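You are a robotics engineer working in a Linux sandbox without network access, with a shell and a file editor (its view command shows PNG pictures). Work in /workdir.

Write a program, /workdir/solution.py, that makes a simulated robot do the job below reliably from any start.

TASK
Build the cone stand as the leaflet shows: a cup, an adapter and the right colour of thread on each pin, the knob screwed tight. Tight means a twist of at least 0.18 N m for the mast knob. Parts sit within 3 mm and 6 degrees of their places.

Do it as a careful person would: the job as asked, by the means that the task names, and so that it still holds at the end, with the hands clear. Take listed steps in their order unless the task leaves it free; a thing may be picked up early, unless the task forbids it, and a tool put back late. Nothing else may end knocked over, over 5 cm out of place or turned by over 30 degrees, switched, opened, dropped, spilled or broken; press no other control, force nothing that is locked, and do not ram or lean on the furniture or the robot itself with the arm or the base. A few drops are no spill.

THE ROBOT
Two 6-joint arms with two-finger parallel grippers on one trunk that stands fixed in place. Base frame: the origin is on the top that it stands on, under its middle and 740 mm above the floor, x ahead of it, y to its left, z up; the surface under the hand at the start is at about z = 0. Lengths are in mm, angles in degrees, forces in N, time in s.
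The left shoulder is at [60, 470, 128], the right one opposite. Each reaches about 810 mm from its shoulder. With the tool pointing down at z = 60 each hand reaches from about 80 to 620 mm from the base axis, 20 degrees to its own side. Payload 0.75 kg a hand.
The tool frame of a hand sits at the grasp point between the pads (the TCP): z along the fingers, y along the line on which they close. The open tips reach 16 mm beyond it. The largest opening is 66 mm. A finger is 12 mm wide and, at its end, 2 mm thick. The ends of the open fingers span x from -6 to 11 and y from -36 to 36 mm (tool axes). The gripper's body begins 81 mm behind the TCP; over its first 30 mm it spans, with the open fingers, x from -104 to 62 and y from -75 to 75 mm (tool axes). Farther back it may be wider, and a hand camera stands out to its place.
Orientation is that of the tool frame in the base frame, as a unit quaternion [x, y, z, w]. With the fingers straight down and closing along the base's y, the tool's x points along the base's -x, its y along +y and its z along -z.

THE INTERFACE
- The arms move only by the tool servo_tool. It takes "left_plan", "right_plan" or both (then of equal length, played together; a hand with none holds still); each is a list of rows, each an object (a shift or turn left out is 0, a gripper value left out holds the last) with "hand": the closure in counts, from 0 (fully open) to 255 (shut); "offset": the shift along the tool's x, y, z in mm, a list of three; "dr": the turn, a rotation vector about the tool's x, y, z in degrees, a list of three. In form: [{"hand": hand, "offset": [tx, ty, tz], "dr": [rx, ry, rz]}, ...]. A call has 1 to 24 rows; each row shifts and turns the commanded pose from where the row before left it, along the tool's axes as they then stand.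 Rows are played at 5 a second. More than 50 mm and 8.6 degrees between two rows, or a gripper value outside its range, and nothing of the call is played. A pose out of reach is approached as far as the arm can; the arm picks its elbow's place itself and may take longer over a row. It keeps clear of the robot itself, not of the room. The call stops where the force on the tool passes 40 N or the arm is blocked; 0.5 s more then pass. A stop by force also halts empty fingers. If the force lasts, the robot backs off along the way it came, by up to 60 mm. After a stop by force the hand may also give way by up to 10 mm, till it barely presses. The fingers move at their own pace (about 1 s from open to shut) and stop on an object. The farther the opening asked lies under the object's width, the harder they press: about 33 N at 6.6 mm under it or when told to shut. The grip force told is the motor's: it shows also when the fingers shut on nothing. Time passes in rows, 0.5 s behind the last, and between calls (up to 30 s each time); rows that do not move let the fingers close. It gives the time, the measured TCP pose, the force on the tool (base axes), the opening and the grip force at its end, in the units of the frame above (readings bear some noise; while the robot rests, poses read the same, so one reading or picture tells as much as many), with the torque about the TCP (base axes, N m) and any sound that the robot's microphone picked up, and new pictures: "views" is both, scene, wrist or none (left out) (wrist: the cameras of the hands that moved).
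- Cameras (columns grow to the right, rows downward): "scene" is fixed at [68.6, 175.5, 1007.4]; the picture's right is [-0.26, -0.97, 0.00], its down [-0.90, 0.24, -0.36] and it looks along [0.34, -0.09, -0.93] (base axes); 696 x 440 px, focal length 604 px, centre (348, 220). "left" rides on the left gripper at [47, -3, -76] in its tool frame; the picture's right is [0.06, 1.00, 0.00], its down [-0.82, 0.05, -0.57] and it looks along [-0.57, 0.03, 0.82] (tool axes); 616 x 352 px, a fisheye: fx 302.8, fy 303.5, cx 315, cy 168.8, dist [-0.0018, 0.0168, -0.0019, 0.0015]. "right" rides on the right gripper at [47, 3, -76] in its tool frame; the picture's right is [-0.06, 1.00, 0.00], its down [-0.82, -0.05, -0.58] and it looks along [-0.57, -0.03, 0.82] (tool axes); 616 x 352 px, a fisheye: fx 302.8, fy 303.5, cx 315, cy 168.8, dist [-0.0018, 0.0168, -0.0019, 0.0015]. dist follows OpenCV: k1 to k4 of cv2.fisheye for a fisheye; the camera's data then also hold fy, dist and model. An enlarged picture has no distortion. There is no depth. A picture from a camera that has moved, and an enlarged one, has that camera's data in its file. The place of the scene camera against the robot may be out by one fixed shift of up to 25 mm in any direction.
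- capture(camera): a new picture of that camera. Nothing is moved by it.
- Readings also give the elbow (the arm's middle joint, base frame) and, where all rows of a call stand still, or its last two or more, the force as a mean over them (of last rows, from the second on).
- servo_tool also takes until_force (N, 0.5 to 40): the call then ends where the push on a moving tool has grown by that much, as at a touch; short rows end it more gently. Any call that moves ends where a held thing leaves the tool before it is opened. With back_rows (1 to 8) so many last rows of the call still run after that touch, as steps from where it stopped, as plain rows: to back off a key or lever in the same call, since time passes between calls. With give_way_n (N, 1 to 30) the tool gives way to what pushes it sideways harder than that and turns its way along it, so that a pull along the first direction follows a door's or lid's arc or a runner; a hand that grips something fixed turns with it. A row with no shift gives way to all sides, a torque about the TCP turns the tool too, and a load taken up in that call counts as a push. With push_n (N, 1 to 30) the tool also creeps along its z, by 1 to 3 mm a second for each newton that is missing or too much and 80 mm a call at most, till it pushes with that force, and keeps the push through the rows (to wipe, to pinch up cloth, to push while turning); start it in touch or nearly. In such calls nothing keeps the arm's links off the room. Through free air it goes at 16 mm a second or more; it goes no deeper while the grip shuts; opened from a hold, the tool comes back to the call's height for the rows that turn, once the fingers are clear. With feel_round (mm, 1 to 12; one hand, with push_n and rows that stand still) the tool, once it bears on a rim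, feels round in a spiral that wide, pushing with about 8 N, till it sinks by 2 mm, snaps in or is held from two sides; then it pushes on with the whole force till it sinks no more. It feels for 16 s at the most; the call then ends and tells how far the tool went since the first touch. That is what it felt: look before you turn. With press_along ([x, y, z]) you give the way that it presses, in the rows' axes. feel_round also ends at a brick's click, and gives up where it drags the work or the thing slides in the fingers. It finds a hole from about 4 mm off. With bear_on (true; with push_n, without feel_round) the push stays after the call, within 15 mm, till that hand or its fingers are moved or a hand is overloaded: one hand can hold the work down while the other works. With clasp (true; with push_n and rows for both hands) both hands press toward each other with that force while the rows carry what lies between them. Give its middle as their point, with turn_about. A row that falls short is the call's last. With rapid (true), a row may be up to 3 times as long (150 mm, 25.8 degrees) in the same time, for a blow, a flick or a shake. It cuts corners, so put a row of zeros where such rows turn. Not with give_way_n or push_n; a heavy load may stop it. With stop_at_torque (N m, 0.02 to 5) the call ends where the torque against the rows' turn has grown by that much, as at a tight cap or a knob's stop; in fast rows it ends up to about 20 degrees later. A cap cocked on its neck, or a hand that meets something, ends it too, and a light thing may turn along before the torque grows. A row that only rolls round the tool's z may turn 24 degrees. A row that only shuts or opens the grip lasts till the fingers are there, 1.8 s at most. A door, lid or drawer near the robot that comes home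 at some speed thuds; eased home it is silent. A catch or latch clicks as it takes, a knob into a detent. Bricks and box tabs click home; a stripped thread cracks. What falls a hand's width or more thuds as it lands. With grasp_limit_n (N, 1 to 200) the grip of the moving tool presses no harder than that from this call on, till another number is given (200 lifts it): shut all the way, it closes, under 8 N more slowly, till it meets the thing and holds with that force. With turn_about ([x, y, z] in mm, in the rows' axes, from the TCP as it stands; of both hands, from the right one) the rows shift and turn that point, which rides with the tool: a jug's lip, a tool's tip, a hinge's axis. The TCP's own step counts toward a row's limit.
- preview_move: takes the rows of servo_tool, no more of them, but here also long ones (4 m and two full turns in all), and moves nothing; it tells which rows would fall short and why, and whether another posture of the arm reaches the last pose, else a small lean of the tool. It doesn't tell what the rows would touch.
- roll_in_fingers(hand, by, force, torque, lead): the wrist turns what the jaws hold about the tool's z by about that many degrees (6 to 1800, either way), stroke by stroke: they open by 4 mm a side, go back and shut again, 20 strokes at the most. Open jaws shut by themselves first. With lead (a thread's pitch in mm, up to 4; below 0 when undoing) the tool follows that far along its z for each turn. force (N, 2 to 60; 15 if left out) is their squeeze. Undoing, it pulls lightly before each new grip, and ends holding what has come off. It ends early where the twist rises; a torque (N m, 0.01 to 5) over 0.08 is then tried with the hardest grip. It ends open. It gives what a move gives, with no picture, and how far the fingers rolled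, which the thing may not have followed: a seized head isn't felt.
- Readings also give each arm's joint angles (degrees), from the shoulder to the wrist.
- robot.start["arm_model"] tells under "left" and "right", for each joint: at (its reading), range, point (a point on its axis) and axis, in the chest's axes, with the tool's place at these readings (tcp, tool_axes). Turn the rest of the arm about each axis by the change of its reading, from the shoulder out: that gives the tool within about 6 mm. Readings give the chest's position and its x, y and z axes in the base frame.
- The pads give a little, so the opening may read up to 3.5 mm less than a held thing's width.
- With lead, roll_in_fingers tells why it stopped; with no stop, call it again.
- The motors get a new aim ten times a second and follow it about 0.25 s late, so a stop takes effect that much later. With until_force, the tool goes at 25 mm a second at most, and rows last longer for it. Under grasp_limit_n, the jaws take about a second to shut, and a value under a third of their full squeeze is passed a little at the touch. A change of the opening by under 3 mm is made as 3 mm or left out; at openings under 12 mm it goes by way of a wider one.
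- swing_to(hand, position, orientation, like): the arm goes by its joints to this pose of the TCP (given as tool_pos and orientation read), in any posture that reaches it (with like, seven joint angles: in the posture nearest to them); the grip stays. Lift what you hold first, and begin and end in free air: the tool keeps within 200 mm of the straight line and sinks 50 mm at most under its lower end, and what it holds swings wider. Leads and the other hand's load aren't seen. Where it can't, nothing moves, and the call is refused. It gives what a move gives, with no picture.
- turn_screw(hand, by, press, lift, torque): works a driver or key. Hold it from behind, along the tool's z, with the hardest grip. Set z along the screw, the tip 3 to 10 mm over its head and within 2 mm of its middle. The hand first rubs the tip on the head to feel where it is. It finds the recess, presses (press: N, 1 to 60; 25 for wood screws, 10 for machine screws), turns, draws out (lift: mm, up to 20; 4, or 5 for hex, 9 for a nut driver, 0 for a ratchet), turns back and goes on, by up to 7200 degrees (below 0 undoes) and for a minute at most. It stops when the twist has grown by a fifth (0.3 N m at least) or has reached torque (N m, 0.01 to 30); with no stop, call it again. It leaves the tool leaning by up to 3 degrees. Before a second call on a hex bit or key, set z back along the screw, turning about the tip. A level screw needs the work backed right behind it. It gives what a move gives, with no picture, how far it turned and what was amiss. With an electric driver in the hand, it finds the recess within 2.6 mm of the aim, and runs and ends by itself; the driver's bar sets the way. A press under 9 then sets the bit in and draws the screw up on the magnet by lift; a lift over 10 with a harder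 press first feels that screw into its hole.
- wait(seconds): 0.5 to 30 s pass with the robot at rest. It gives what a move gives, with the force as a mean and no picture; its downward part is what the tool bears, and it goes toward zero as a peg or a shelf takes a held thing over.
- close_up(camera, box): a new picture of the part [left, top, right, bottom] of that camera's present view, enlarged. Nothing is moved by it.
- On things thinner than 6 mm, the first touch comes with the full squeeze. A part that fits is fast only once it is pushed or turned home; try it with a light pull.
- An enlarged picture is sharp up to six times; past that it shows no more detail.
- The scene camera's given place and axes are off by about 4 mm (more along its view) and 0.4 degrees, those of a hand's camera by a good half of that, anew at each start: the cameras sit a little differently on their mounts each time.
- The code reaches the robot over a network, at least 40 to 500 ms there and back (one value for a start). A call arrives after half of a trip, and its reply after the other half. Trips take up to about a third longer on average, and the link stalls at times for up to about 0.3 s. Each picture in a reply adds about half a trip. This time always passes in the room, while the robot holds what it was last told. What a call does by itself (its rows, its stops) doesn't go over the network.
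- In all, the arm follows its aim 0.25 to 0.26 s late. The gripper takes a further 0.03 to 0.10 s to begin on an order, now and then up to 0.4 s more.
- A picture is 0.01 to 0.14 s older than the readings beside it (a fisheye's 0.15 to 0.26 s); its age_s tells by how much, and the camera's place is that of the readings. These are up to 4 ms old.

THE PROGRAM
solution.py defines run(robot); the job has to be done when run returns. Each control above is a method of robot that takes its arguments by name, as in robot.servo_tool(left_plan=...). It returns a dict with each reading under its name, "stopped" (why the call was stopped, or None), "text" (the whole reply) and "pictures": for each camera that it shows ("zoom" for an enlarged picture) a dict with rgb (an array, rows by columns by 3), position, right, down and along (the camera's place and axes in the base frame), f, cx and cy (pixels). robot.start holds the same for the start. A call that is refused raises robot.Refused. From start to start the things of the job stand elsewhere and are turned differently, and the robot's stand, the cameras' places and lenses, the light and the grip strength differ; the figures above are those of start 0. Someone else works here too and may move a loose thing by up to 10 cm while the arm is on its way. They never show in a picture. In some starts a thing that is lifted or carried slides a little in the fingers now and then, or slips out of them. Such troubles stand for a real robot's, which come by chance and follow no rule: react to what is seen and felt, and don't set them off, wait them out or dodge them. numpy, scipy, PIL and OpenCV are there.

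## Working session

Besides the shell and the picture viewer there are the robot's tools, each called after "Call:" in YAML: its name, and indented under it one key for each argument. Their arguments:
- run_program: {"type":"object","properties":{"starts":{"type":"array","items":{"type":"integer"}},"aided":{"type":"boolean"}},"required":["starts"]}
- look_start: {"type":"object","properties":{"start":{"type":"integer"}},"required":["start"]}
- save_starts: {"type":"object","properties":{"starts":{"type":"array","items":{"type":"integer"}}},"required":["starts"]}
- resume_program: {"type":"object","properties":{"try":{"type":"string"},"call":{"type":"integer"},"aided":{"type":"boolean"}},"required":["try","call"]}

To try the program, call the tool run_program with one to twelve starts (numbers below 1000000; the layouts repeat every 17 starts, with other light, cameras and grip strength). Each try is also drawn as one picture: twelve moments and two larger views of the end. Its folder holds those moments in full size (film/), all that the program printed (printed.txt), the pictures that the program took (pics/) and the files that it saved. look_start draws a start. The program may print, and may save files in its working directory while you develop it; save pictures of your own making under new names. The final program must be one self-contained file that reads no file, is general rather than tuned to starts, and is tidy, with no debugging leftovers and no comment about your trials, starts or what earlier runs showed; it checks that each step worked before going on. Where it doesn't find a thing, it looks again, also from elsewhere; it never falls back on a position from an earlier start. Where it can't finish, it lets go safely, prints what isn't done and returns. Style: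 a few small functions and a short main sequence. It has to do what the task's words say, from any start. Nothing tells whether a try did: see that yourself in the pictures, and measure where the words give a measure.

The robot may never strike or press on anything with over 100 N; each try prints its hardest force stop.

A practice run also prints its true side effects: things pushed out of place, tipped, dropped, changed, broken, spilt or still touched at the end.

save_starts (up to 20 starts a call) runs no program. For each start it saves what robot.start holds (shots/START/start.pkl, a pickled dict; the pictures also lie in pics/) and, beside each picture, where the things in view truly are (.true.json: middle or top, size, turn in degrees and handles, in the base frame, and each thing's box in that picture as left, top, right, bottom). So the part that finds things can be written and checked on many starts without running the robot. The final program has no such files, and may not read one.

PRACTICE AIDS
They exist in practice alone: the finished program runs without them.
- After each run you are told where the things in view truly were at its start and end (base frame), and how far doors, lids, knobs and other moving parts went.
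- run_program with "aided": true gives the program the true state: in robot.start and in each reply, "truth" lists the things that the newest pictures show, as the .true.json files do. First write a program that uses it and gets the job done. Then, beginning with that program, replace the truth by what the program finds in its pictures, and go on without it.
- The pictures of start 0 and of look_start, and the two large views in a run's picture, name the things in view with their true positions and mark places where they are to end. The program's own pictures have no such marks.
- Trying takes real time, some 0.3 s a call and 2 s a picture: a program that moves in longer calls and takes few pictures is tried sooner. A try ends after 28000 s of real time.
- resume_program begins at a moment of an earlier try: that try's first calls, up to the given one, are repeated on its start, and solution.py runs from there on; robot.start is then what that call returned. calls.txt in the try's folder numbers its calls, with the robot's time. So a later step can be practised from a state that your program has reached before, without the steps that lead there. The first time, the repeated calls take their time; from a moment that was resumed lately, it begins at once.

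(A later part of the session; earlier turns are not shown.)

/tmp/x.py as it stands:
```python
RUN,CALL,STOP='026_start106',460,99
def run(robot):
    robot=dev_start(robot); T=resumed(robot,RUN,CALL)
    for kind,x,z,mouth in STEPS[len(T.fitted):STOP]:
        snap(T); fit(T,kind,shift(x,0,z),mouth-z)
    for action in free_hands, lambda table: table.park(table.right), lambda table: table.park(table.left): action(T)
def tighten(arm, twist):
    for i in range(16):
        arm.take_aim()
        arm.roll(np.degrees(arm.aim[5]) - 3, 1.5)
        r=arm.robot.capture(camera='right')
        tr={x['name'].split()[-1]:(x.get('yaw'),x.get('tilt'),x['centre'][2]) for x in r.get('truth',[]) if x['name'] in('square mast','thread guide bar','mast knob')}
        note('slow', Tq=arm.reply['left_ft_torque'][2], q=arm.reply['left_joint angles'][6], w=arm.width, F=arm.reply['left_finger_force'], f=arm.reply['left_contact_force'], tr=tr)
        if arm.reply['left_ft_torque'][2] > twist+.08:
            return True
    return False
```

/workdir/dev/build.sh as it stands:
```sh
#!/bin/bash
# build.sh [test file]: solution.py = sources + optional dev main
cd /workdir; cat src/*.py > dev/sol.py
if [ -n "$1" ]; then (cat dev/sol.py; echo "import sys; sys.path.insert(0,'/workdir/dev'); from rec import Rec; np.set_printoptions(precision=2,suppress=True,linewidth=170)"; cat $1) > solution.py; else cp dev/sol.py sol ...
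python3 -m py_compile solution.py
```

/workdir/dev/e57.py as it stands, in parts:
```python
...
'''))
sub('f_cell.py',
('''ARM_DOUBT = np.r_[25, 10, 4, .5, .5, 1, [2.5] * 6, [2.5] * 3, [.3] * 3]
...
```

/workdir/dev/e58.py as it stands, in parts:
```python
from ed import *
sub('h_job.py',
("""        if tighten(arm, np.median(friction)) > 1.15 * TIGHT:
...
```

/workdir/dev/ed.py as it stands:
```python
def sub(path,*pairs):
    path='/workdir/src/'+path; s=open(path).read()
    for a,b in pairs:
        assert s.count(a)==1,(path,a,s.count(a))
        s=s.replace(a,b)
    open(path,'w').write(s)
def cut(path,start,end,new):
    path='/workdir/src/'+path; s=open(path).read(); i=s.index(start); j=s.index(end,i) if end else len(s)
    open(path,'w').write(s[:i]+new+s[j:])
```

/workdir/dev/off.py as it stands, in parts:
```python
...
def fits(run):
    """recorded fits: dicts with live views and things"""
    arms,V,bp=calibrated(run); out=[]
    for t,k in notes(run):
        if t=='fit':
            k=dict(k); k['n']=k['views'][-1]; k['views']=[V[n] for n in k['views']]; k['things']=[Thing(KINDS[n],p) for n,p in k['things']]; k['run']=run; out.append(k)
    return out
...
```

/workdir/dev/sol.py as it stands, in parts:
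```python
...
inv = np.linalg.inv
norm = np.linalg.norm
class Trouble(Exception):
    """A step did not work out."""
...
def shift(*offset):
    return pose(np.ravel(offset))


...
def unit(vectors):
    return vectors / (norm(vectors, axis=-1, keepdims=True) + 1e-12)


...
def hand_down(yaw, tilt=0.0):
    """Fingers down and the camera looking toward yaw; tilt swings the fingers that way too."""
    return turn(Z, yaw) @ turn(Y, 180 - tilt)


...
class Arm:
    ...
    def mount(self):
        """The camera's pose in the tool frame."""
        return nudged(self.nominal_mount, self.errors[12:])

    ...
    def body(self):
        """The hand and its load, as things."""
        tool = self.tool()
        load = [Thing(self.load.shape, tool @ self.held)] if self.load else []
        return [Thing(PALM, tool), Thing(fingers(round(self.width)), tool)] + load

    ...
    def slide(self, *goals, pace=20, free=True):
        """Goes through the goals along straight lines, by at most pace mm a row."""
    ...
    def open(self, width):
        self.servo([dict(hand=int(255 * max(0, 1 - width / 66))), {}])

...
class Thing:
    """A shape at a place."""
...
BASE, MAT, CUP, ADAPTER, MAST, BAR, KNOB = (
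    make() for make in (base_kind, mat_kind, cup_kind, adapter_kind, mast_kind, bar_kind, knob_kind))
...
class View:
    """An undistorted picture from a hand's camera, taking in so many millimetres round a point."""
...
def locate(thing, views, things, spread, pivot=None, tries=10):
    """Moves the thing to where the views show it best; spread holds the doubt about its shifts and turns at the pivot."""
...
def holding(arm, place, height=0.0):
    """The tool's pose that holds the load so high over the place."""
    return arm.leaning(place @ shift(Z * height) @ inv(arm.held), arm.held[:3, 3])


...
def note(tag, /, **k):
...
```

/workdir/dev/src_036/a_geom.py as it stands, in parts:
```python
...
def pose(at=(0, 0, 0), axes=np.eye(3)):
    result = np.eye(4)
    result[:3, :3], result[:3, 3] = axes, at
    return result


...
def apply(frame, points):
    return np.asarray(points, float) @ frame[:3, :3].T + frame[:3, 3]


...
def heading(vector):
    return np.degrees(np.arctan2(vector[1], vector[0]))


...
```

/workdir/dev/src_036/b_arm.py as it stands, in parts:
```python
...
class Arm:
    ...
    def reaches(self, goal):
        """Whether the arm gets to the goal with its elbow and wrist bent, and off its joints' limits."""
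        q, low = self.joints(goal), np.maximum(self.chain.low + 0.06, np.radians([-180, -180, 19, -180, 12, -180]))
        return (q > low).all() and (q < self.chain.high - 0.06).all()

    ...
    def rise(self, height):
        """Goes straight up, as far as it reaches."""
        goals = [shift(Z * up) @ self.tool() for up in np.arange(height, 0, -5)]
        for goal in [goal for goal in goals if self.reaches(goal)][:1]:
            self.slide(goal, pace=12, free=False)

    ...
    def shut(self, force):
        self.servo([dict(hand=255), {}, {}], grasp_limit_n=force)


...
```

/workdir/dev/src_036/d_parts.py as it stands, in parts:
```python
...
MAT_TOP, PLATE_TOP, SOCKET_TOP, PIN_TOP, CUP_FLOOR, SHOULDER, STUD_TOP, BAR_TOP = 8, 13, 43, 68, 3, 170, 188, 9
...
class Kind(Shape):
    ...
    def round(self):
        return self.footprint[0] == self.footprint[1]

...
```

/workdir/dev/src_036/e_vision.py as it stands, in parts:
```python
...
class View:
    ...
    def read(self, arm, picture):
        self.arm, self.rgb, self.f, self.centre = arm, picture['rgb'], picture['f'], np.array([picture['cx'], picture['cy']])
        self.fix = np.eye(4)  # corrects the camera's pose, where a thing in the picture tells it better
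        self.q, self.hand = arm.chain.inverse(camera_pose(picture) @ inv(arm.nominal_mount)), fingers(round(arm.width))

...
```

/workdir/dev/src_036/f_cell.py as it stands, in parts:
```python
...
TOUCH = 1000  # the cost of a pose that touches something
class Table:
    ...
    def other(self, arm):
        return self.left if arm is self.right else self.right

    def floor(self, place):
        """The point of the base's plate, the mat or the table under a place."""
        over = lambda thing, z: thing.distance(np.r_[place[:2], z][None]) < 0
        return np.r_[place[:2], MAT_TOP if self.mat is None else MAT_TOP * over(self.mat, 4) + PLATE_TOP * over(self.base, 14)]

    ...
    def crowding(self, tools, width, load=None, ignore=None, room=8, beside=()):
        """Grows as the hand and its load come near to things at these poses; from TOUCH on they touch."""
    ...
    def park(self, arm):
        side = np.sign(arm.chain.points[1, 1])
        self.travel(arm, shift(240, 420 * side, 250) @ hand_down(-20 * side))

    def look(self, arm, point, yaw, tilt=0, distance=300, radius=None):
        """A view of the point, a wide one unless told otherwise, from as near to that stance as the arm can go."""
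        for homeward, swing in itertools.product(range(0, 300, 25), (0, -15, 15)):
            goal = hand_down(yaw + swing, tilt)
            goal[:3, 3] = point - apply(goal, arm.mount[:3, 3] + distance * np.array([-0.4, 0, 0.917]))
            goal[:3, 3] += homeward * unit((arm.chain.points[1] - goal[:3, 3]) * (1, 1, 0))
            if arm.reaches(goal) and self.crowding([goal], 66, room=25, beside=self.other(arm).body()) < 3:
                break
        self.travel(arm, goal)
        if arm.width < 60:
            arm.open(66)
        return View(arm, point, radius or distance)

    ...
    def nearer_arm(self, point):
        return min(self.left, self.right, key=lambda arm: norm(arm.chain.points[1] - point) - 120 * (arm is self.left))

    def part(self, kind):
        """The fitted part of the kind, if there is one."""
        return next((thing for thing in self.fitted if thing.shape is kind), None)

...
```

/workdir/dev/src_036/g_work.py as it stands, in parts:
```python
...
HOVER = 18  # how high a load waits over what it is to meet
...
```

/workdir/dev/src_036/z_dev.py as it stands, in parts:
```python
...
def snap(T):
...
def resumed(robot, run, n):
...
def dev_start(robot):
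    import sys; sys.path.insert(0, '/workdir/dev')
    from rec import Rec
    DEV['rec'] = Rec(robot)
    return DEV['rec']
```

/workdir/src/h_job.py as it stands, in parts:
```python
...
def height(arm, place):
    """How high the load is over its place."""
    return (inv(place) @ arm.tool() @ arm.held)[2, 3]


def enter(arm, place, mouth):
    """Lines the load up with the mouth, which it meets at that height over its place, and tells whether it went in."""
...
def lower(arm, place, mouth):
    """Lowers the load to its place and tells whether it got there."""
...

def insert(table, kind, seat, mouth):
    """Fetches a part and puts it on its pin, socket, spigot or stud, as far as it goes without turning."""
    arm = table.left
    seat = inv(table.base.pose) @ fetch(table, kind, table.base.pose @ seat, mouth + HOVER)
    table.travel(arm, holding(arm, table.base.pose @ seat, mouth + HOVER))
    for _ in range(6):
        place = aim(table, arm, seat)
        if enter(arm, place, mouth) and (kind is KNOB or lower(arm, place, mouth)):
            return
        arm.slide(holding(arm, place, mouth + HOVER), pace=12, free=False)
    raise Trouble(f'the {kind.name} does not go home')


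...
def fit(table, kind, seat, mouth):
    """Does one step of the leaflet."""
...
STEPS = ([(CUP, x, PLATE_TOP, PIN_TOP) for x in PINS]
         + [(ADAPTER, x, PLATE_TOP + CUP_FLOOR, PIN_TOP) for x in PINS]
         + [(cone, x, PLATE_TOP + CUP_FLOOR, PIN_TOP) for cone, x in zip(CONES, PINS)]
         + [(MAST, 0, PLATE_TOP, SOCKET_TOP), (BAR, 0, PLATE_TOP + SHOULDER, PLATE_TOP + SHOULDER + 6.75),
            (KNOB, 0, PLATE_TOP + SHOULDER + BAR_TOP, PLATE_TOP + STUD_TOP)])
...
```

```bash
cd /workdir/dev; cat off.py; cat sf.py | head -40; sed -n 110,135p ../src/e_vision.py; cat ed.py
```

```text
"""dev: offline replay helpers"""
import sys,time,pickle; sys.path.insert(0,'/workdir/dev')
import sol; from sol import *; from rec import read; import tab
np.set_printoptions(precision=2,suppress=True,linewidth=170)
class FakeRobot:
    def __init__(s,start): s.start=start
def load(run):
    L=read(f'/workdir/runs/{run}/rec.pkl'); rb=FakeRobot(([k['start'] for n,k,r in L if n=='note:start']+[L[0][2]])[0]); arms={s:Arm(rb,s,dict(rb.start)) for s in('left','right')}; views=[]; tag=None; n=0
    for name,k,r in L[1:]:
        if name.startswith('note'):
            if name=='note:view': tag=k.get('name')
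            continue
        n=r.get('n',n+1)
        if name=='close_up' and k['camera']!='scene':
            v=View.__new__(View); v.read(arms[k['camera']],r['pictures']['zoom']); v.tag=tag; v.n=n; v.side=k['camera']; views.append(v)
        elif 'left_tool_pos' in r:
            for a in arms.values(): a.reply=r
    return arms,views
def overlay(view,things,others=(),reach=3,sc=1,fingers=False,**o):
    im=cv2.resize(view.rgb[...,::-1],None,fx=sc,fy=sc,interpolation=cv2.INTER_CUBIC)
    dot=lambda p,c,r=14: cv2.circle(im,tuple(int(v) for v in ((p+.5)*sc-.5)*16),r,c,-1,cv2.LINE_AA,4)
    for t in things:
        fr=inv(view.camera)@t.pose; rows=t.shape.edges; f=np.einsum('ni,nki->nk',inv(fr)[:3,3]-rows[:,0],rows[:,2:4])>0; rows=rows[f[:,0]!=f[:,1]]
        rows=rows[view.shows(apply(t.pose,rows[:,0]),{t,*others},**o)]
        for p in view.pixels(apply(fr,rows[:,0])): dot(p,(0,0,255))
        tr=Trace(view,t,others,reach,**o)
        for p,m in zip(view.pixels(apply(fr,tr.points)),tr.misses()):
            if abs(m)<1: dot(p,(0,255,0))
    if fingers:
        P=apply(inv(view.camera)@view.tool,view.hand.skin); P=P[P[:,2]>3]
        for p in view.pixels(P):
            if abs(p).max()<2000: dot(p,(255,0,255),10)
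    cv2.putText(im,str(getattr(view,'n','')),(3,16),0,.6,(255,0,255),2)
    return im
def mont(ims,cols,path='/tmp/m.png',sc=1):
    ims=[cv2.resize(i,None,fx=sc,fy=sc,interpolation=cv2.INTER_AREA) for i in ims]; h=max(i.shape[0] for i in ims); w=max(i.shape[1] for i in ims)
    M=np.zeros((-(-len(ims)//cols)*h,cols*w,3),np.uint8)
    for k,i in enumerate(ims): M[k//cols*h:k//cols*h+i.shape[0],k%cols*w:k%cols*w+i.shape[1]]=i
    cv2.imwrite(path,M)
def notes(run):
    return [(n[5:],k) for n,k,r in read(f'/workdir/runs/{run}/rec.pkl') if n.startswith('note')]
def calibrated(run):
    arms,V=load(run)
    for t,k in notes(run):
        if t=='calibrated': arms[k['side']].errors=k['errors']; bp=k['base']
    return arms,{v.n:v for v in V},bp
KINDS={k.name:k for k in [BASE,MAT,CUP,ADAPTER,MAST,BAR,KNOB]+CONES}
def fits(run):
    """recorded fits: dicts with live views and things"""
    arms,V,bp=calibrated(run); out=[]
    for t,k in notes(run):
        if t=='fit':
            k=dict(k); k['n']=k['views'][-1]; k['views']=[V[n] for n in k['views']]; k['things']=[Thing(KINDS[n],p) for n,p in k['things']]; k['run']=run; out.append(k)
    return out
def refit(k,**o):
    t=Thing(KINDS[k['kind']],k['start']); s=locate(t,k['views'],k['things'],o.pop('spread',k['spread']),k['pivot'],**o); return t,s
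def show(k,t=None,**o):
    t=t or Thing(KINDS[k['kind']],k['end']); im=overlay(k['views'][-1],[t],k['things'],**o)
    cv2.putText(im,k['run'],(60,16),0,.5,(255,0,255),1); return im
"""sf.py run n n n: overlays of recorded fits, refitted with the present code"""
from off import *
F=fits(sys.argv[1]); ims=[]
for n in sys.argv[2:]:
    for k in F:
        if k['n']==int(n):
            t,s=refit(k); print(n,k['kind'],k['why'],'was %.2f now %.2f'%(k['score'],s),gap(inv(k['pivot'])@k['start'],inv(k['pivot'])@t.pose)); ims.append(show(k,t))
mont(ims,2 if len(ims)<5 else 3,sc=1 if len(ims)<5 else .8)


def locate(thing, views, things, spread, pivot=None, tries=10):
    """Moves the thing to where the views show it best; spread holds the doubt about its shifts and turns at the pivot."""
    pivot, start, spread = shift(thing.middle) if pivot is None else pivot, thing.pose, np.array(spread, float)
    offsets, fits = np.random.default_rng(0).normal(size=(tries, 6)) * spread, []

    def assign(state):
        thing.pose = pivot @ nudged(np.eye(4), state) @ inv(pivot) @ start
    for attempt, offset in enumerate(offsets):
        state, reaches = offset * (attempt > 1), (6, 4, 3, 3) if attempt == 1 else (20, 12, 7, 4, 3)
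        score = agreement(solve([(view, thing) for view in views], things, assign, spread, reaches, state))
        fits.append((score - 0.01 * norm(state / spread), score, thing.pose))
        if attempt > 0 and max(fit[1] for fit in fits) > 0.8:
            break
    _, score, thing.pose = max(fits, key=lambda fit: fit[0])
    if tries > 1: note_fit(thing, start, views, things, spread, pivot, score, len(fits))
    return score


def coloured(thing, views, things):
    """Whether the views show the colour of the thing's kind inside its outline."""
    kind, colours = thing.shape, []
    points = apply(thing.pose, kind.middle + 0.6 * (kind.skin - kind.middle))
    for view in views:
        shown = view.shows(points, [other for other in things if other is not thing])
def sub(path,*pairs):
    path='/workdir/src/'+path; s=open(path).read()
    for a,b in pairs:
        assert s.count(a)==1,(path,a,s.count(a))
        s=s.replace(a,b)
    open(path,'w').write(s)
def cut(path,start,end,new):
    path='/workdir/src/'+path; s=open(path).read(); i=s.index(start); j=s.index(end,i) if end else len(s)
    open(path,'w').write(s[:i]+new+s[j:])
```

```bash
cd /workdir/dev; cat ../src/*.py > sol.py; cat > t59.py <<'E'
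from off import *
import glob
sol.note_fit=lambda *a: None
for run in sorted(glob.glob('/workdir/runs/03[56]_*')):
    run=run.split('/')[-1]
    F=[k for k in fits(run) if k['kind']=='bar' and k['why']=='anchor' and k['views'][0].side=='left' and k['spread'][0]==1.5]
    for k in F[:1]:
        out=[]
        for dz in 0,-3,3,-8,8,-12,12:
            t=Thing(BAR,shift(0,0,dz)@k['start']); out.append(locate(t,k['views'],k['things'],k['spread'],k['pivot'],tries=4))
        t=Thing(BAR,shift(0,0,8)@k['start']); s=locate(t,k['views'],k['things'],(1.5,1.5,6,.1,.1,1),k['pivot'])
        print(run[4:],np.array(out),'free z: %.2f %.1f'%(s,(t.pose-k['start'])[2,3]))
E
time python t59.py
```

```text
start153 [0.85 0.61 0.81 0.32 0.28 0.32 0.32] free z: 0.86 0.4
start154 [0.89 0.89 0.89 0.29 0.28 0.31 0.31] free z: 0.89 -0.0
start155 [0.88 0.88 0.87 0.32 0.31 0.33 0.38] free z: 0.88 0.2
start156 [0.86 0.69 0.76 0.31 0.32 0.33 0.37] free z: 0.88 0.6
start157 [0.86 0.82 0.91 0.33 0.28 0.3  0.38] free z: 0.89 0.5
start158 [0.92 0.82 0.92 0.35 0.45 0.34 0.42] free z: 0.92 0.1
start159 [0.84 0.79 0.76 0.34 0.37 0.32 0.32] free z: 0.84 -0.1
start160 [0.89 0.9  0.74 0.38 0.31 0.36 0.45] free z: 0.89 0.0
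start161 [0.89 0.82 0.78 0.36 0.32 0.32 0.31] free z: 0.89 0.3
start162 [0.88 0.9  0.87 0.29 0.39 0.26 0.4 ] free z: 0.88 0.1
start163 [0.9  0.8  0.86 0.36 0.31 0.33 0.3 ] free z: 0.90 0.4
start164 [0.85 0.79 0.75 0.36 0.3  0.32 0.35] free z: 0.85 0.2
start123456 [0.88 0.89 0.83 0.32 0.33 0.33 0.34] free z: 0.88 0.1
start165 [0.9  0.85 0.89 0.34 0.26 0.27 0.32] free z: 0.91 0.5
start166 [0.92 0.85 0.92 0.36 0.27 0.3  0.35] free z: 0.92 0.2
start167 [0.91 0.8  0.9  0.38 0.34 0.35 0.34] free z: 0.91 0.3
start168 [0.87 0.86 0.86 0.29 0.27 0.28 0.27] free z: 0.87 0.1
start169 [0.85 0.72 0.71 0.3  0.46 0.32 0.39] free z: 0.86 0.5
start2312 [0.9  0.82 0.9  0.34 0.37 0.31 0.32] free z: 0.91 0.6
start40017 [0.9  0.78 0.81 0.36 0.35 0.3  0.29] free z: 0.90 0.2
start500005 [0.89 0.88 0.89 0.26 0.3  0.29 0.29] free z: 0.89 0.3
start654321 [0.9  0.74 0.78 0.35 0.33 0.3  0.34] free z: 0.90 0.4
start77777 [0.87 0.9  0.86 0.3  0.27 0.32 0.4 ] free z: 0.87 0.1
start999999 [0.87 0.81 0.77 0.39 0.3  0.32 0.38] free z: 0.89 0.1
real	0m25.661s
user	0m21.062s
sys	0m3.083s
```

```bash
cd /workdir; cat > solution.py <<'E'
def show(tag, r):
    print(tag, r.get('left_tool_pos'), r.get('left_contact_force'), r.get('left_grip_width'))
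    for t in r.get('truth', []):
        s = str(t)
        if 'knob' in s or 'mast' in s or 'guide' in s:
            print('   ', s[:170])
def run(robot):
    show('start', robot.start)
    show('still', robot.servo_tool(left_plan=[{}], views='both'))
    show('right', robot.capture(camera='right'))
    show('open', robot.servo_tool(left_plan=[dict(hand=0), {}, {}, {}], views='both'))
    show('back', robot.servo_tool(left_plan=[dict(offset=[0, 0, -15])] * 3, views='both'))
E
```

```text
(no output)
```

Call:
resume_program:
  try: "037_start3415"
  call: 658
  aided: true

```text
start 3415: the program ran to its end; ended at 1331 s after 4 calls; force stops 0; side effects: none; picture: runs/038_start3415/film.png
truly, at the start (base frame, mm): cone stand base middle [377.0, 50.0, 42.0], turned -90.0 degrees; spool cup middle [487.0, 255.0, 14.0], turned 90.0 degrees; cone adapter middle [322.0, 260.0, 26.0], turned 90.0 degrees; red embroidery cone middle [463.0, -246.0, 41.0], turned 128.0 degrees; spool cup middle [405.0, 255.0, 14.0], turned 90.0 degrees; cone adapter middle [254.0, 260.0, 26.0], turned 90.0 degrees; yellow embroidery cone middle [457.0, -155.0, 41.0], turned 90.0 degrees; spool cup middle [487.0, 335.0, 14.0], turned 90.0 degrees; cone adapter middle [322.0, 330.0, 26.0], turned 90.0 degrees; green embroidery cone middle [367.0, -233.0, 41.0], turned 90.0 degrees; spool cup middle [405.0, 335.0, 14.0], turned 90.0 degrees; cone adapter middle [254.0, 330.0, 26.0], turned 90.0 degrees; blue embroidery cone middle [367.0, -155.0, 41.0], turned 90.0 degrees; square mast middle [267.0, 46.0, 24.0], turned 130.0 degrees; thread guide bar middle [487.0, 50.0, 23.0], turned -90.0 degrees; mast knob middle [213.0, -87.0, 16.0], turned 171.0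 degrees
truly, at the end (base frame, mm): cone stand base middle [377.0, 50.0, 42.0], turned -90.0 degrees; spool cup middle [377.0, 102.0, 27.0], turned 180.0 degrees; red embroidery cone middle [378.0, 164.0, 57.0], turned -144.0 degrees; spool cup middle [377.0, 164.0, 27.0], turned 9.0 degrees; yellow embroidery cone middle [378.0, 101.0, 57.0], turned 177.0 degrees; spool cup middle [378.0, -64.0, 27.0], turned -30.0 degrees; green embroidery cone middle [377.0, -3.0, 57.0], turned 153.0 degrees; spool cup middle [378.0, -2.0, 27.0], turned -45.0 degrees; blue embroidery cone middle [378.0, -65.0, 57.0], turned 68.0 degrees; square mast middle [377.0, 50.0, 115.0], turned 0.0 degrees; thread guide bar middle [377.0, 49.0, 196.0], turned -90.0 degrees; mast knob middle [377.0, 50.0, 214.0], turned 140.0 degrees; cone stand parts board middle [372.0, 50.0, 9.0], turned -90.0 degrees; cone stand leaflet middle [642.0, 50.0, 133.0], turned -90.0 degrees
start [379.3, 52.4, 224.7] [-0.1, 1.1, -1.6] 25.1
    {'name': 'square mast', 'centre': [377.0, 50.0, 116.0], 'size': [12.0, 12.0, 188.0], 'yaw': 0.0, 'tilt': 0, 'foot_top_z': [22.0, 210.0]}
    {'name': 'thread guide bar', 'centre': [377.0, 50.0, 196.0], 'size': [258.0, 22.0, 9.0], 'yaw': -90.0, 'tilt': 0, 'foot_top_z': [191.0, 201.0]}
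    {'name': 'mast knob', 'centre': [377.0, 50.0, 215.0], 'size': [26.0, 26.0, 16.0], 'yaw': 140.0, 'tilt': 0, 'foot_top_z': [207.0, 223.0]}
still [379.5, 52.2, 224.7] [-0.1, 0.0, -0.6] 25.1
    {'name': 'square mast', 'centre': [377.0, 50.0, 116.0], 'size': [12.0, 12.0, 188.0], 'yaw': 0.0, 'tilt': 0, 'foot_top_z': [22.0, 210.0]}
    {'name': 'thread guide bar', 'centre': [377.0, 50.0, 196.0], 'size': [258.0, 22.0, 9.0], 'yaw': -90.0, 'tilt': 0, 'foot_top_z': [191.0, 201.0]}
    {'name': 'mast knob', 'centre': [377.0, 50.0, 215.0], 'size': [26.0, 26.0, 16.0], 'yaw': 140.0, 'tilt': 0, 'foot_top_z': [207.0, 223.0]}
right None None None
    {'name': 'square mast', 'centre': [377.0, 50.0, 116.0], 'size': [12.0, 12.0, 188.0], 'yaw': 0.0, 'tilt': 0, 'foot_top_z': [22.0, 210.0]}
    {'name': 'thread guide bar', 'centre': [377.0, 50.0, 196.0], 'size': [258.0, 22.0, 9.0], 'yaw': -90.0, 'tilt': 0, 'foot_top_z': [191.0, 201.0]}
    {'name': 'mast knob', 'centre': [377.0, 50.0, 215.0], 'size': [26.0, 26.0, 16.0], 'yaw': 140.0, 'tilt': 0, 'foot_top_z': [207.0, 223.0]}
open [378.9, 52.4, 224.8] [-2.1, 1.9, -1.5] 65.8
    {'name': 'square mast', 'centre': [377.0, 50.0, 115.0], 'size': [12.0, 12.0, 188.0], 'yaw': 0.0, 'tilt': 0, 'foot_top_z': [21.0, 209.0]}
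    {'name': 'thread guide bar', 'centre': [377.0, 49.0, 196.0], 'size': [258.0, 22.0, 9.0], 'yaw': -90.0, 'tilt': 0, 'foot_top_z': [191.0, 200.0]}
    {'name': 'mast knob', 'centre': [377.0, 50.0, 214.0], 'size': [26.0, 26.0, 16.0], 'yaw': 140.0, 'tilt': 0, 'foot_top_z': [206.0, 222.0]}
back [377.4, 57.2, 274.2] [-0.2, 1.6, -1.1] 65.8
    {'name': 'square mast', 'centre': [377.0, 50.0, 115.0], 'size': [12.0, 12.0, 188.0], 'yaw': 0.0, 'tilt': 0, 'foot_top_z': [21.0, 209.0]}
    {'name': 'thread guide bar', 'centre': [377.0, 49.0, 196.0], 'size': [258.0, 22.0, 9.0], 'yaw': -90.0, 'tilt': 0, 'foot_top_z': [191.0, 200.0]}
    {'name': 'mast knob', 'centre': [377.0, 50.0, 214.0], 'size': [26.0, 26.0, 16.0], 'yaw': 140.0, 'tilt': 0, 'foot_top_z': [206.0, 222.0]}
```

```bash
cd /workdir/dev; cat > t60.py <<'E'
from off import *
import glob
# which looks fail, with the tables of logged runs (last snap)
class R(FakeRobot):
    Refused=KeyError
sol.note=lambda *a,**k: None
for run in ['035_start153','035_start159','036_start168','035_start163']:
    ns=sorted(int(p.split('_')[-1][:-4]) for p in glob.glob(f'/workdir/runs/{run}/snap_*.pkl'))
    L=read(f'/workdir/runs/{run}/rec.pkl'); rb=R(L[0][2])
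    T=resumed(rb,run,ns[-1]); print(run,T.base.pose[:3,3],len(T.fitted))
    bad=[]
    class Stop(Exception): pass
    def travel(arm,goal):
        raise Stop(arm.reaches(goal), T.crowding([goal],66,room=25), goal)
    T.travel=travel
    T.other=lambda arm: type('A',(),dict(body=lambda: []))
    def tryit(tag,arm,point,*a):
        try: T.look(arm,point,*a)
        except Stop as e:
            ok,c,goal=e.args
            if not ok or c>=3: print('  ',tag,arm.side,point,np.round(a,0),ok,round(float(c),1))
    pts=[('bar',apply(T.part(BAR).pose,Z*BAR_TOP))]+[('grid',T.floor(T.base.pose[:3,3]+(x,y,0))) for y,x in itertools.product((0,180,360,-180,-360),(-150,0,130))]
    for tag,p in pts:
        arm=T.nearer_arm(p)
        for yaw in 0,-35,45,-100,110:
            tryit(tag,arm,p,heading(p-arm.chain.points[1])+yaw)
        for yaw in 0,70:
            tryit(tag+' adopt',arm,p,heading(p-arm.chain.points[1])+yaw,0,215,35)
E
python t60.py
```

```text
035_start153 [384.01 155.89   8.  ] 14
   bar left [384.01 155.89 200.  ] [-44.] False 0.0
   bar left [384.01 155.89 200.  ] [-79.] False 0.0
   bar left [384.01 155.89 200.  ] [1.] False 0.0
   bar left [384.01 155.89 200.  ] [-144.] False 0.0
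   bar left [384.01 155.89 200.  ] [66.] False 0.0
   grid adopt left [514.01 -24.11   8.  ] [-47.   0. 215.  35.] True 14.5
   grid adopt left [514.01 -24.11   8.  ] [ 23.   0. 215.  35.] True 13.4
035_start159 [373.52 136.15   8.  ] 14
   grid adopt left [503.52 -43.85   8.  ] [-49.   0. 215.  35.] True 13.0
   grid adopt left [503.52 -43.85   8.  ] [ 21.   0. 215.  35.] True 20.6
036_start168 [376.63  45.36   8.  ] 14
   bar left [376.63  45.36 200.  ] [-53.] False 0.0
   bar left [376.63  45.36 200.  ] [-88.] False 0.0
   bar left [376.63  45.36 200.  ] [-8.] False 0.0
   bar left [376.63  45.36 200.  ] [-153.] False 0.0
   bar left [376.63  45.36 200.  ] [57.] False 0.0
035_start163 [399.81 157.78   8.  ] 14
   bar left [399.81 157.78 200.  ] [-43.] False 0.0
   bar left [399.81 157.78 200.  ] [-78.] False 0.0
   bar left [399.81 157.78 200.  ] [2.] False 0.0
   bar left [399.81 157.78 200.  ] [-143.] False 0.0
   bar left [399.81 157.78 200.  ] [67.] False 0.0
   grid adopt left [529.81 -22.22   8.  ] [-46.   0. 215.  35.] True 7.2
```

```bash
cd /workdir/dev; cp -r ../src src_037; cat > e59.py <<'E'
from ed import *
cut('f_cell.py',"        for homeward, swing in itertools.product(range(0, 300, 25)","        if arm.width < 60:\n            arm.open(66)\n        return View",
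'''        best = TOUCH, None
        for share, homeward, swing in itertools.product((1, 0.75, 1.4), range(0, 300, 25), (0, -15, 15)):
            goal = hand_down(yaw + swing, tilt)
            goal[:3, 3] = point - apply(goal, arm.mount[:3, 3] + share * distance * np.array([-0.4, 0, 0.917]))
            goal[:3, 3] += homeward * unit((arm.chain.points[1] - goal[:3, 3]) * (1, 1, 0))
            if best[0] >= 3 and arm.reaches(goal):
                cost = self.crowding([goal], 66, room=25, beside=self.other(arm).body())
                best = min(best, (cost, goal), key=lambda option: option[0])
        if best[1] is None:
            raise Trouble('there is no place to look from')
        self.travel(arm, best[1])
''')
sub('h_job.py',('''def insert(table''','''def caught(table, place, mouth):
    """Tries the knob with a light pull and tells whether its thread has caught: then the bar comes along, and is let down again."""
    arm, resting = table.left, table.part(BAR).pose
    arm.slide(holding(arm, place, mouth + 9), pace=6, free=False)
    bar = Thing(BAR, shift(5 * Z) @ resting)
    score = locate(bar, [View(arm, bar.middle, 65)], arm.body(), (1.5, 1.5, 6, .1, .1, 1.5))
    note('pulled', score=score, rise=bar.pose[2, 3] - resting[2, 3], at=height(arm, place) - mouth)
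    if score > 0.55 and bar.pose[2, 3] < resting[2, 3] + 5:
        return False
    arm.slide(holding(arm, place, mouth - 4), pace=4, free=False)
    note('let down', at=height(arm, place) - mouth)
    return True


def insert(table'''),
('''        if enter(arm, place, mouth) and (kind is KNOB or lower(arm, place, mouth)):
            return
''','''        entered = enter(arm, place, mouth)
        if (entered or caught(table, place, mouth)) if kind is KNOB else (entered and lower(arm, place, mouth)):
            return
'''))
E
python e59.py; cat ../src/*.py > sol.py; cat > t61.py <<'E'
from off import *
import glob
class R(FakeRobot):
    Refused=KeyError
sol.note=lambda *a,**k: None
for run in ['035_start153','035_start159','036_start168','035_start163']:
    ns=sorted(int(p.split('_')[-1][:-4]) for p in glob.glob(f'/workdir/runs/{run}/snap_*.pkl'))
    L=read(f'/workdir/runs/{run}/rec.pkl'); rb=R(L[0][2])
    for n in ns[0],ns[-1]:
        T=resumed(rb,run,n); print(run,T.base.pose[:3,3],len(T.fitted))
        class Stop(Exception): pass
        def travel(arm,goal):
            raise Stop(arm.reaches(goal), T.crowding([goal],66,room=25), goal)
        T.travel=travel
        T.other=lambda arm: type('A',(),dict(body=lambda: []))
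        def tryit(tag,arm,point,*a):
            try: T.look(arm,point,*a)
            except Trouble as e: print('  NONE',tag,arm.side,point,np.round(a,0))
            except Stop as e:
                ok,c,goal=e.args
                ray=apply(inv(goal@arm.mount),point); ang=np.degrees(np.arctan2(ray[:2],ray[2]))
                if not ok or c>=3 or abs(ang[1])>27 or abs(ang[0])>50: cnt.append((tag,arm.side,point,round(a[0]),round(float(c),1),ang,round(norm(ray))))
                if tag=='bar': print('   bar',round(a[0]),ang,round(norm(ray)))
        pts=[('bar',apply(T.part(BAR).pose,Z*BAR_TOP))]*bool(T.part(BAR))+[('grid',T.floor(T.base.pose[:3,3]+(x,y,0))) for y,x in itertools.product((0,90,180,270,360,-90,-180,-270,-360),(-200,-150,0,130,170))]
        cnt=[]
        for tag,p in pts:
            arm=T.nearer_arm(p)
            for yaw in 0,-35,45,-100,110:
                tryit(tag,arm,p,heading(p-arm.chain.points[1])+yaw)
            for yaw in 0,70:
                tryit(tag+' adopt',arm,p,heading(p-arm.chain.points[1])+yaw,0,215,35)
        print('   poor',len(cnt),'of',len(pts)*7,cnt[:2])
E
time python t61.py
```

```text
035_start153 [383.29 156.07   8.  ] 0Traceback (most recent call last):
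  File "/workdir/dev/t61.py", line 24, in <module>
    pts=[('bar',apply(T.part(BAR).pose,Z*BAR_TOP))]*bool(T.part(BAR))+[('grid',T.floor(T.base.pose[:3,3]+(x,y,0))) for y,x in itertools.product((0,90,180,270,360,-90,-180,-270,-360),(-200,-150,0,130,170))]
                      ^^^^^^^^^^^^^^^^
AttributeError: 'NoneType' object has no attribute 'pose'

real	0m0.950s
user	0m0.994s
sys	0m0.124s
```

```bash
cd /workdir/dev; sed -i "s/pts=\[('bar',apply(T.part(BAR).pose,Z\*BAR_TOP))\]\*bool(T.part(BAR))+/pts=([('bar',apply(T.part(BAR).pose,Z*BAR_TOP))] if T.part(BAR) else [])+/" t61.py; time python t61.py
```

```text
035_start153 [383.29 156.07   8.  ] 0
   poor 0 of 315 []
035_start153 [384.01 155.89   8.  ] 14
   bar -44 [ -1.33 -11.61] 225
   bar -79 [ -1.33 -11.61] 225
   bar 1 [ -1.33 -11.61] 225
   bar -144 [  5.09 -12.79] 224
   bar 66 [ -7.72 -12.99] 225
   poor 3 of 322 [('grid', 'left', array([554.01,  65.89,   0.  ]), 71, 0.4, array([-39.72, -42.32]), 326), ('grid', 'left', array([384.01, -24.11,   8.  ]), -157, 2.5, array([ 30.98, -27.01]), 315)]
035_start159 [372.38 135.97   8.  ] 0
   poor 0 of 315 []
035_start159 [373.52 136.15   8.  ] 14
   bar -47 [-1.89  3.45] 352
   bar -82 [11.34  3.28] 358
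   bar -2 [-18.08  -0.4 ] 352
   bar -147 [ 29.92 -12.02] 343
   bar 63 [-37.14 -32.05] 328
   poor 5 of 322 [('bar', 'left', array([373.52, 136.15, 200.  ]), 63, 0.0, array([-37.14, -32.05]), 328), ('grid', 'left', array([503.52,  46.15,   8.  ]), 66, 1.6, array([-30.68, -35.42]), 306)]
036_start168 [376.79  45.55   8.  ] 0
   poor 2 of 315 [('grid', 'left', array([506.79, -44.45,   8.  ]), 61, 0.0, array([-32.85, -27.74]), 320), ('grid', 'left', array([546.79, -44.45,   0.  ]), 63, 0.0, array([-37.08, -30.1 ]), 331)]
036_start168 [376.63  45.36   8.  ] 14
   bar -53 [-1.66 -0.86] 249
   bar -88 [8.46 1.38] 259
   bar -8 [-14.33  -1.56] 256
   bar -153 [ 24.14 -15.93] 237
   bar 57 [-26.07 -16.91] 240
   poor 2 of 322 [('grid', 'left', array([546.63,  45.36,   0.  ]), 69, 1.0, array([-39.38, -42.18]), 326), ('grid', 'left', array([546.63, -44.64,   0.  ]), 63, 1.5, array([-43.74, -45.4 ]), 338)]
035_start163 [399.48 157.71   8.  ] 0
   poor 1 of 315 [('grid', 'left', array([569.48, -22.29,   0.  ]), 66, 0.0, array([-37.19, -30.38]), 331)]
035_start163 [399.81 157.78   8.  ] 14
   bar -43 [ -1.18 -11.64] 225
   bar -78 [ -1.18 -11.64] 225
   bar 2 [ -1.18 -11.64] 225
   bar -143 [ 11.69 -14.08] 225
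   bar 67 [-13.19 -17.45] 222
   poor 3 of 322 [('grid', 'left', array([569.81,  67.78,   0.  ]), 72, 1.8, array([-37.17, -30.68]), 330), ('grid', 'left', array([529.81, -22.22,   8.  ]), 64, 0.9, array([-35.15, -38.78]), 315)]
real	0m50.522s
user	0m49.548s
sys	0m0.260s
```

```bash
cd /workdir/dev; ls ../runs/036_start168/snap_* | sed 's/.*snap_//' | sort -n | tr '\n' ' '; cat > x_pull.py <<'E'
RUN,CALL='036_start168',NNN
def run(robot):
    global enter
    robot=dev_start(robot); T=resumed(robot,RUN,CALL)
    real=enter
    enter=lambda *a: (print('entered',real(*a)),False)[1]
    for kind,x,z,mouth in STEPS[len(T.fitted):]:
        snap(T); fit(T,kind,shift(x,0,z),mouth-z)
    for action in free_hands, lambda table: table.park(table.right), lambda table: table.park(table.left): action(T)
E
N=$(ls ../runs/036_start168/snap_* | sed 's/.*snap_//;s/.pkl//' | sort -n | tail -1); echo $N; sed -i "s/NNN/$N/" x_pull.py; ./build.sh /workdir/dev/x_pull.py
```

```text
56.pkl 81.pkl 105.pkl 134.pkl 163.pkl 187.pkl 211.pkl 242.pkl 270.pkl 318.pkl 363.pkl 417.pkl 444.pkl 491.pkl 567.pkl 567
```

Call:
resume_program:
  try: "036_start168"
  call: 567

```text
start 168: the program ran to its end; ended at 1417 s after 179 calls; force stops 0; side effects: none; picture: runs/039_start168/film.png
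truly, at the start (base frame, mm): cone stand base middle [377.0, 50.0, 42.0], turned -90.0 degrees; spool cup middle [487.0, 255.0, 14.0], turned 90.0 degrees; cone adapter middle [322.0, 260.0, 26.0], turned 90.0 degrees; red embroidery cone middle [463.0, -246.0, 41.0], turned 128.0 degrees; spool cup middle [405.0, 255.0, 14.0], turned 90.0 degrees; cone adapter middle [254.0, 260.0, 26.0], turned 90.0 degrees; yellow embroidery cone middle [457.0, -155.0, 41.0], turned 90.0 degrees; spool cup middle [487.0, 335.0, 14.0], turned 90.0 degrees; cone adapter middle [322.0, 330.0, 26.0], turned 90.0 degrees; green embroidery cone middle [367.0, -233.0, 41.0], turned 90.0 degrees; spool cup middle [405.0, 335.0, 14.0], turned 90.0 degrees; cone adapter middle [254.0, 330.0, 26.0], turned 90.0 degrees; blue embroidery cone middle [367.0, -155.0, 41.0], turned 90.0 degrees; square mast middle [267.0, 46.0, 24.0], turned 130.0 degrees; thread guide bar middle [487.0, 50.0, 23.0], turned -90.0 degrees; mast knob middle [213.0, -87.0, 16.0], turned 171.0 degrees
truly, at the end (base frame, mm): cone stand base middle [377.0, 50.0, 42.0], turned -90.0 degrees; spool cup middle [377.0, 102.0, 27.0], turned 179.0 degrees; cone adapter middle [377.0, 164.0, 42.0], turned 89.0 degrees; red embroidery cone middle [377.0, 163.0, 57.0], turned -157.0 degrees; spool cup middle [378.0, 164.0, 27.0], turned 14.0 degrees; cone adapter middle [377.0, 102.0, 42.0], turned 71.0 degrees; yellow embroidery cone middle [377.0, 102.0, 57.0], turned 163.0 degrees; spool cup middle [377.0, -64.0, 27.0], turned -45.0 degrees; cone adapter middle [377.0, -64.0, 42.0], turned -16.0 degrees; green embroidery cone middle [377.0, -3.0, 57.0], turned 145.0 degrees; spool cup middle [377.0, -1.0, 27.0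], turned -45.0 degrees; cone adapter middle [377.0, -2.0, 42.0], turned 29.0 degrees; blue embroidery cone middle [377.0, -65.0, 57.0], turned 58.0 degrees; square mast middle [377.0, 50.0, 115.0], turned -1.0 degrees; thread guide bar middle [378.0, 50.0, 195.0], turned -92.0 degrees; mast knob middle [377.0, 50.0, 208.0], turned -39.0 degrees
entered False
entered True
The knob is tight, at 0.28 N m.
```

```bash
cd /workdir; grep -E "dipped|pulled|let down|caught|seated\?|TROUBLE|head" runs/039_start168/log.txt | cut -c1-170; cd dev; cat > x_drop.py <<'E'
RUN,CALL='036_start168',567
def run(robot):
    global enter
    robot=dev_start(robot); T=resumed(robot,RUN,CALL)
    real,done=enter,[]
    def fake(arm,place,mouth):
        if done: return real(arm,place,mouth)
        done.append(1)
        arm.slide(holding(arm,shift(*DROP[:2],0)@place,mouth+HOVER)); arm.slide(holding(arm,shift(*DROP[:2],0)@place,DROP[2]))
        arm.open(50); arm.rise(40); arm.shut(20)
        raise Trouble('test drop')
    enter=fake
    for kind,x,z,mouth in STEPS[len(T.fitted):]:
        snap(T); fit(T,kind,shift(x,0,z),mouth-z)
    for action in free_hands, lambda table: table.park(table.right), lambda table: table.park(table.left): action(T)
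E
(echo "DROP=(0,30,3)"; cat x_drop.py) > /tmp/x.py; ./build.sh /tmp/x.py
```

```text
593 dipped at=[ 0.56 -0.06 -0.08] force=[-1.4  1.4  0.8]
595   fit caught bar score=0.84 tries=2 moved=[ 1.18 -0.35 -4.94  0.01  0.    0.53]
595 pulled score=0.84 rise=0.06 at=5.50
606 dipped at=[ 0.17 -0.57 -2.68] force=[-2.7  0.6 -2.1]
608   fit caught bar score=0.87 tries=2 moved=[ 1.41 -1.36  5.2   0.05 -0.    0.8 ]
608 pulled score=0.87 rise=10.20 at=7.15
609 let down at=-2.59
613 seated? kind=knob miss=[ 0.51 -0.92  5.7  -0.83 -0.01  0.01]
738   fit check_head bar score=0.92 tries=2 moved=[ 1.2   0.72  1.13 -0.06  0.16 -1.67]
738   fit check_head knob score=0.68 tries=10 moved=[-0.15  0.22 -1.19 -0.01  0.01  0.  ]
738 head score=0.68 lift=-0.19 skew=-1.67
```

Call:
resume_program:
  try: "036_start168"
  call: 567

```text
start 168: the program crashed; ended at 6005 s after 1758 calls; force stops 0; side effects: none; picture: runs/040_start168/film.png
truly, at the start (base frame, mm): cone stand base middle [377.0, 50.0, 42.0], turned -90.0 degrees; spool cup middle [487.0, 255.0, 14.0], turned 90.0 degrees; cone adapter middle [322.0, 260.0, 26.0], turned 90.0 degrees; red embroidery cone middle [463.0, -246.0, 41.0], turned 128.0 degrees; spool cup middle [405.0, 255.0, 14.0], turned 90.0 degrees; cone adapter middle [254.0, 260.0, 26.0], turned 90.0 degrees; yellow embroidery cone middle [457.0, -155.0, 41.0], turned 90.0 degrees; spool cup middle [487.0, 335.0, 14.0], turned 90.0 degrees; cone adapter middle [322.0, 330.0, 26.0], turned 90.0 degrees; green embroidery cone middle [367.0, -233.0, 41.0], turned 90.0 degrees; spool cup middle [405.0, 335.0, 14.0], turned 90.0 degrees; cone adapter middle [254.0, 330.0, 26.0], turned 90.0 degrees; blue embroidery cone middle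 [367.0, -155.0, 41.0], turned 90.0 degrees; square mast middle [267.0, 46.0, 24.0], turned 130.0 degrees; thread guide bar middle [487.0, 50.0, 23.0], turned -90.0 degrees; mast knob middle [213.0, -87.0, 16.0], turned 171.0 degrees
truly, at the end (base frame, mm): cone stand base middle [377.0, 50.0, 42.0], turned -90.0 degrees; spool cup middle [376.0, 102.0, 27.0], turned 179.0 degrees; red embroidery cone middle [377.0, 163.0, 57.0], turned -157.0 degrees; spool cup middle [377.0, 164.0, 27.0], turned 14.0 degrees; yellow embroidery cone middle [377.0, 102.0, 57.0], turned 163.0 degrees; spool cup middle [377.0, -64.0, 27.0], turned -45.0 degrees; green embroidery cone middle [377.0, -3.0, 57.0], turned 145.0 degrees; spool cup middle [377.0, -2.0, 27.0], turned -45.0 degrees; blue embroidery cone middle [377.0, -65.0, 57.0], turned 58.0 degrees; square mast middle [377.0, 50.0, 115.0], turned 0.0 degrees; thread guide bar middle [377.0, 50.0, 196.0], turned -89.0 degrees; mast knob middle [378.0, 77.0, 208.0], turned 81.0 degrees; red napkin middle [287.0, 472.0, 22.0], its own corners [[207.0, 559.0, 4.0], [227.0, 391.0, 21.0], [373.0, 395.0, 6.0], [367.0, 552.0, 4.0]], 40% lying open; napkin tray middle [377.0, 475.0, 20.0], turned -90.0 degrees; blue napkin middle [464.0, 475.0, 20.0], its own corners [[387.0, 541.0, 4.0], [379.0, 394.0, 6.0], [542.0, 391.0, 4.0], [545.0, 559.0, 22.0]], 41% lying open
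Setback: test drop.
Setback: there is no place to look from.
Setback: no knob is to be seen.
Setback: no knob is to be seen.
Setback: no knob is to be seen.
Setback: there is no place to look from.
Setback: no knob is to be seen.
Setback: there is no place to look from.
Setback: no knob is to be seen.
Setback: no knob is to be seen.
Traceback (most recent call last):
  File "solution.py", line 1548, in run
    snap(T); fit(T,kind,shift(x,0,z),mouth-z)
             ~~~^^^^^^^^^^^^^^^^^^^^^^^^^^^^^
  File "solution.py", line 1457, in fit
    persist(table, step, lambda: recover(table, kind, seat), 10)
    ~~~~~~~^^^^^^^^^^^^^^^^^^^^^^^^^^^^^^^^^^^^^^^^^^^^^^^^^^^^^
  File "solution.py", line 1445, in persist
    raise Trouble(reason)
<run_path>.Trouble: no knob is to be seen
```

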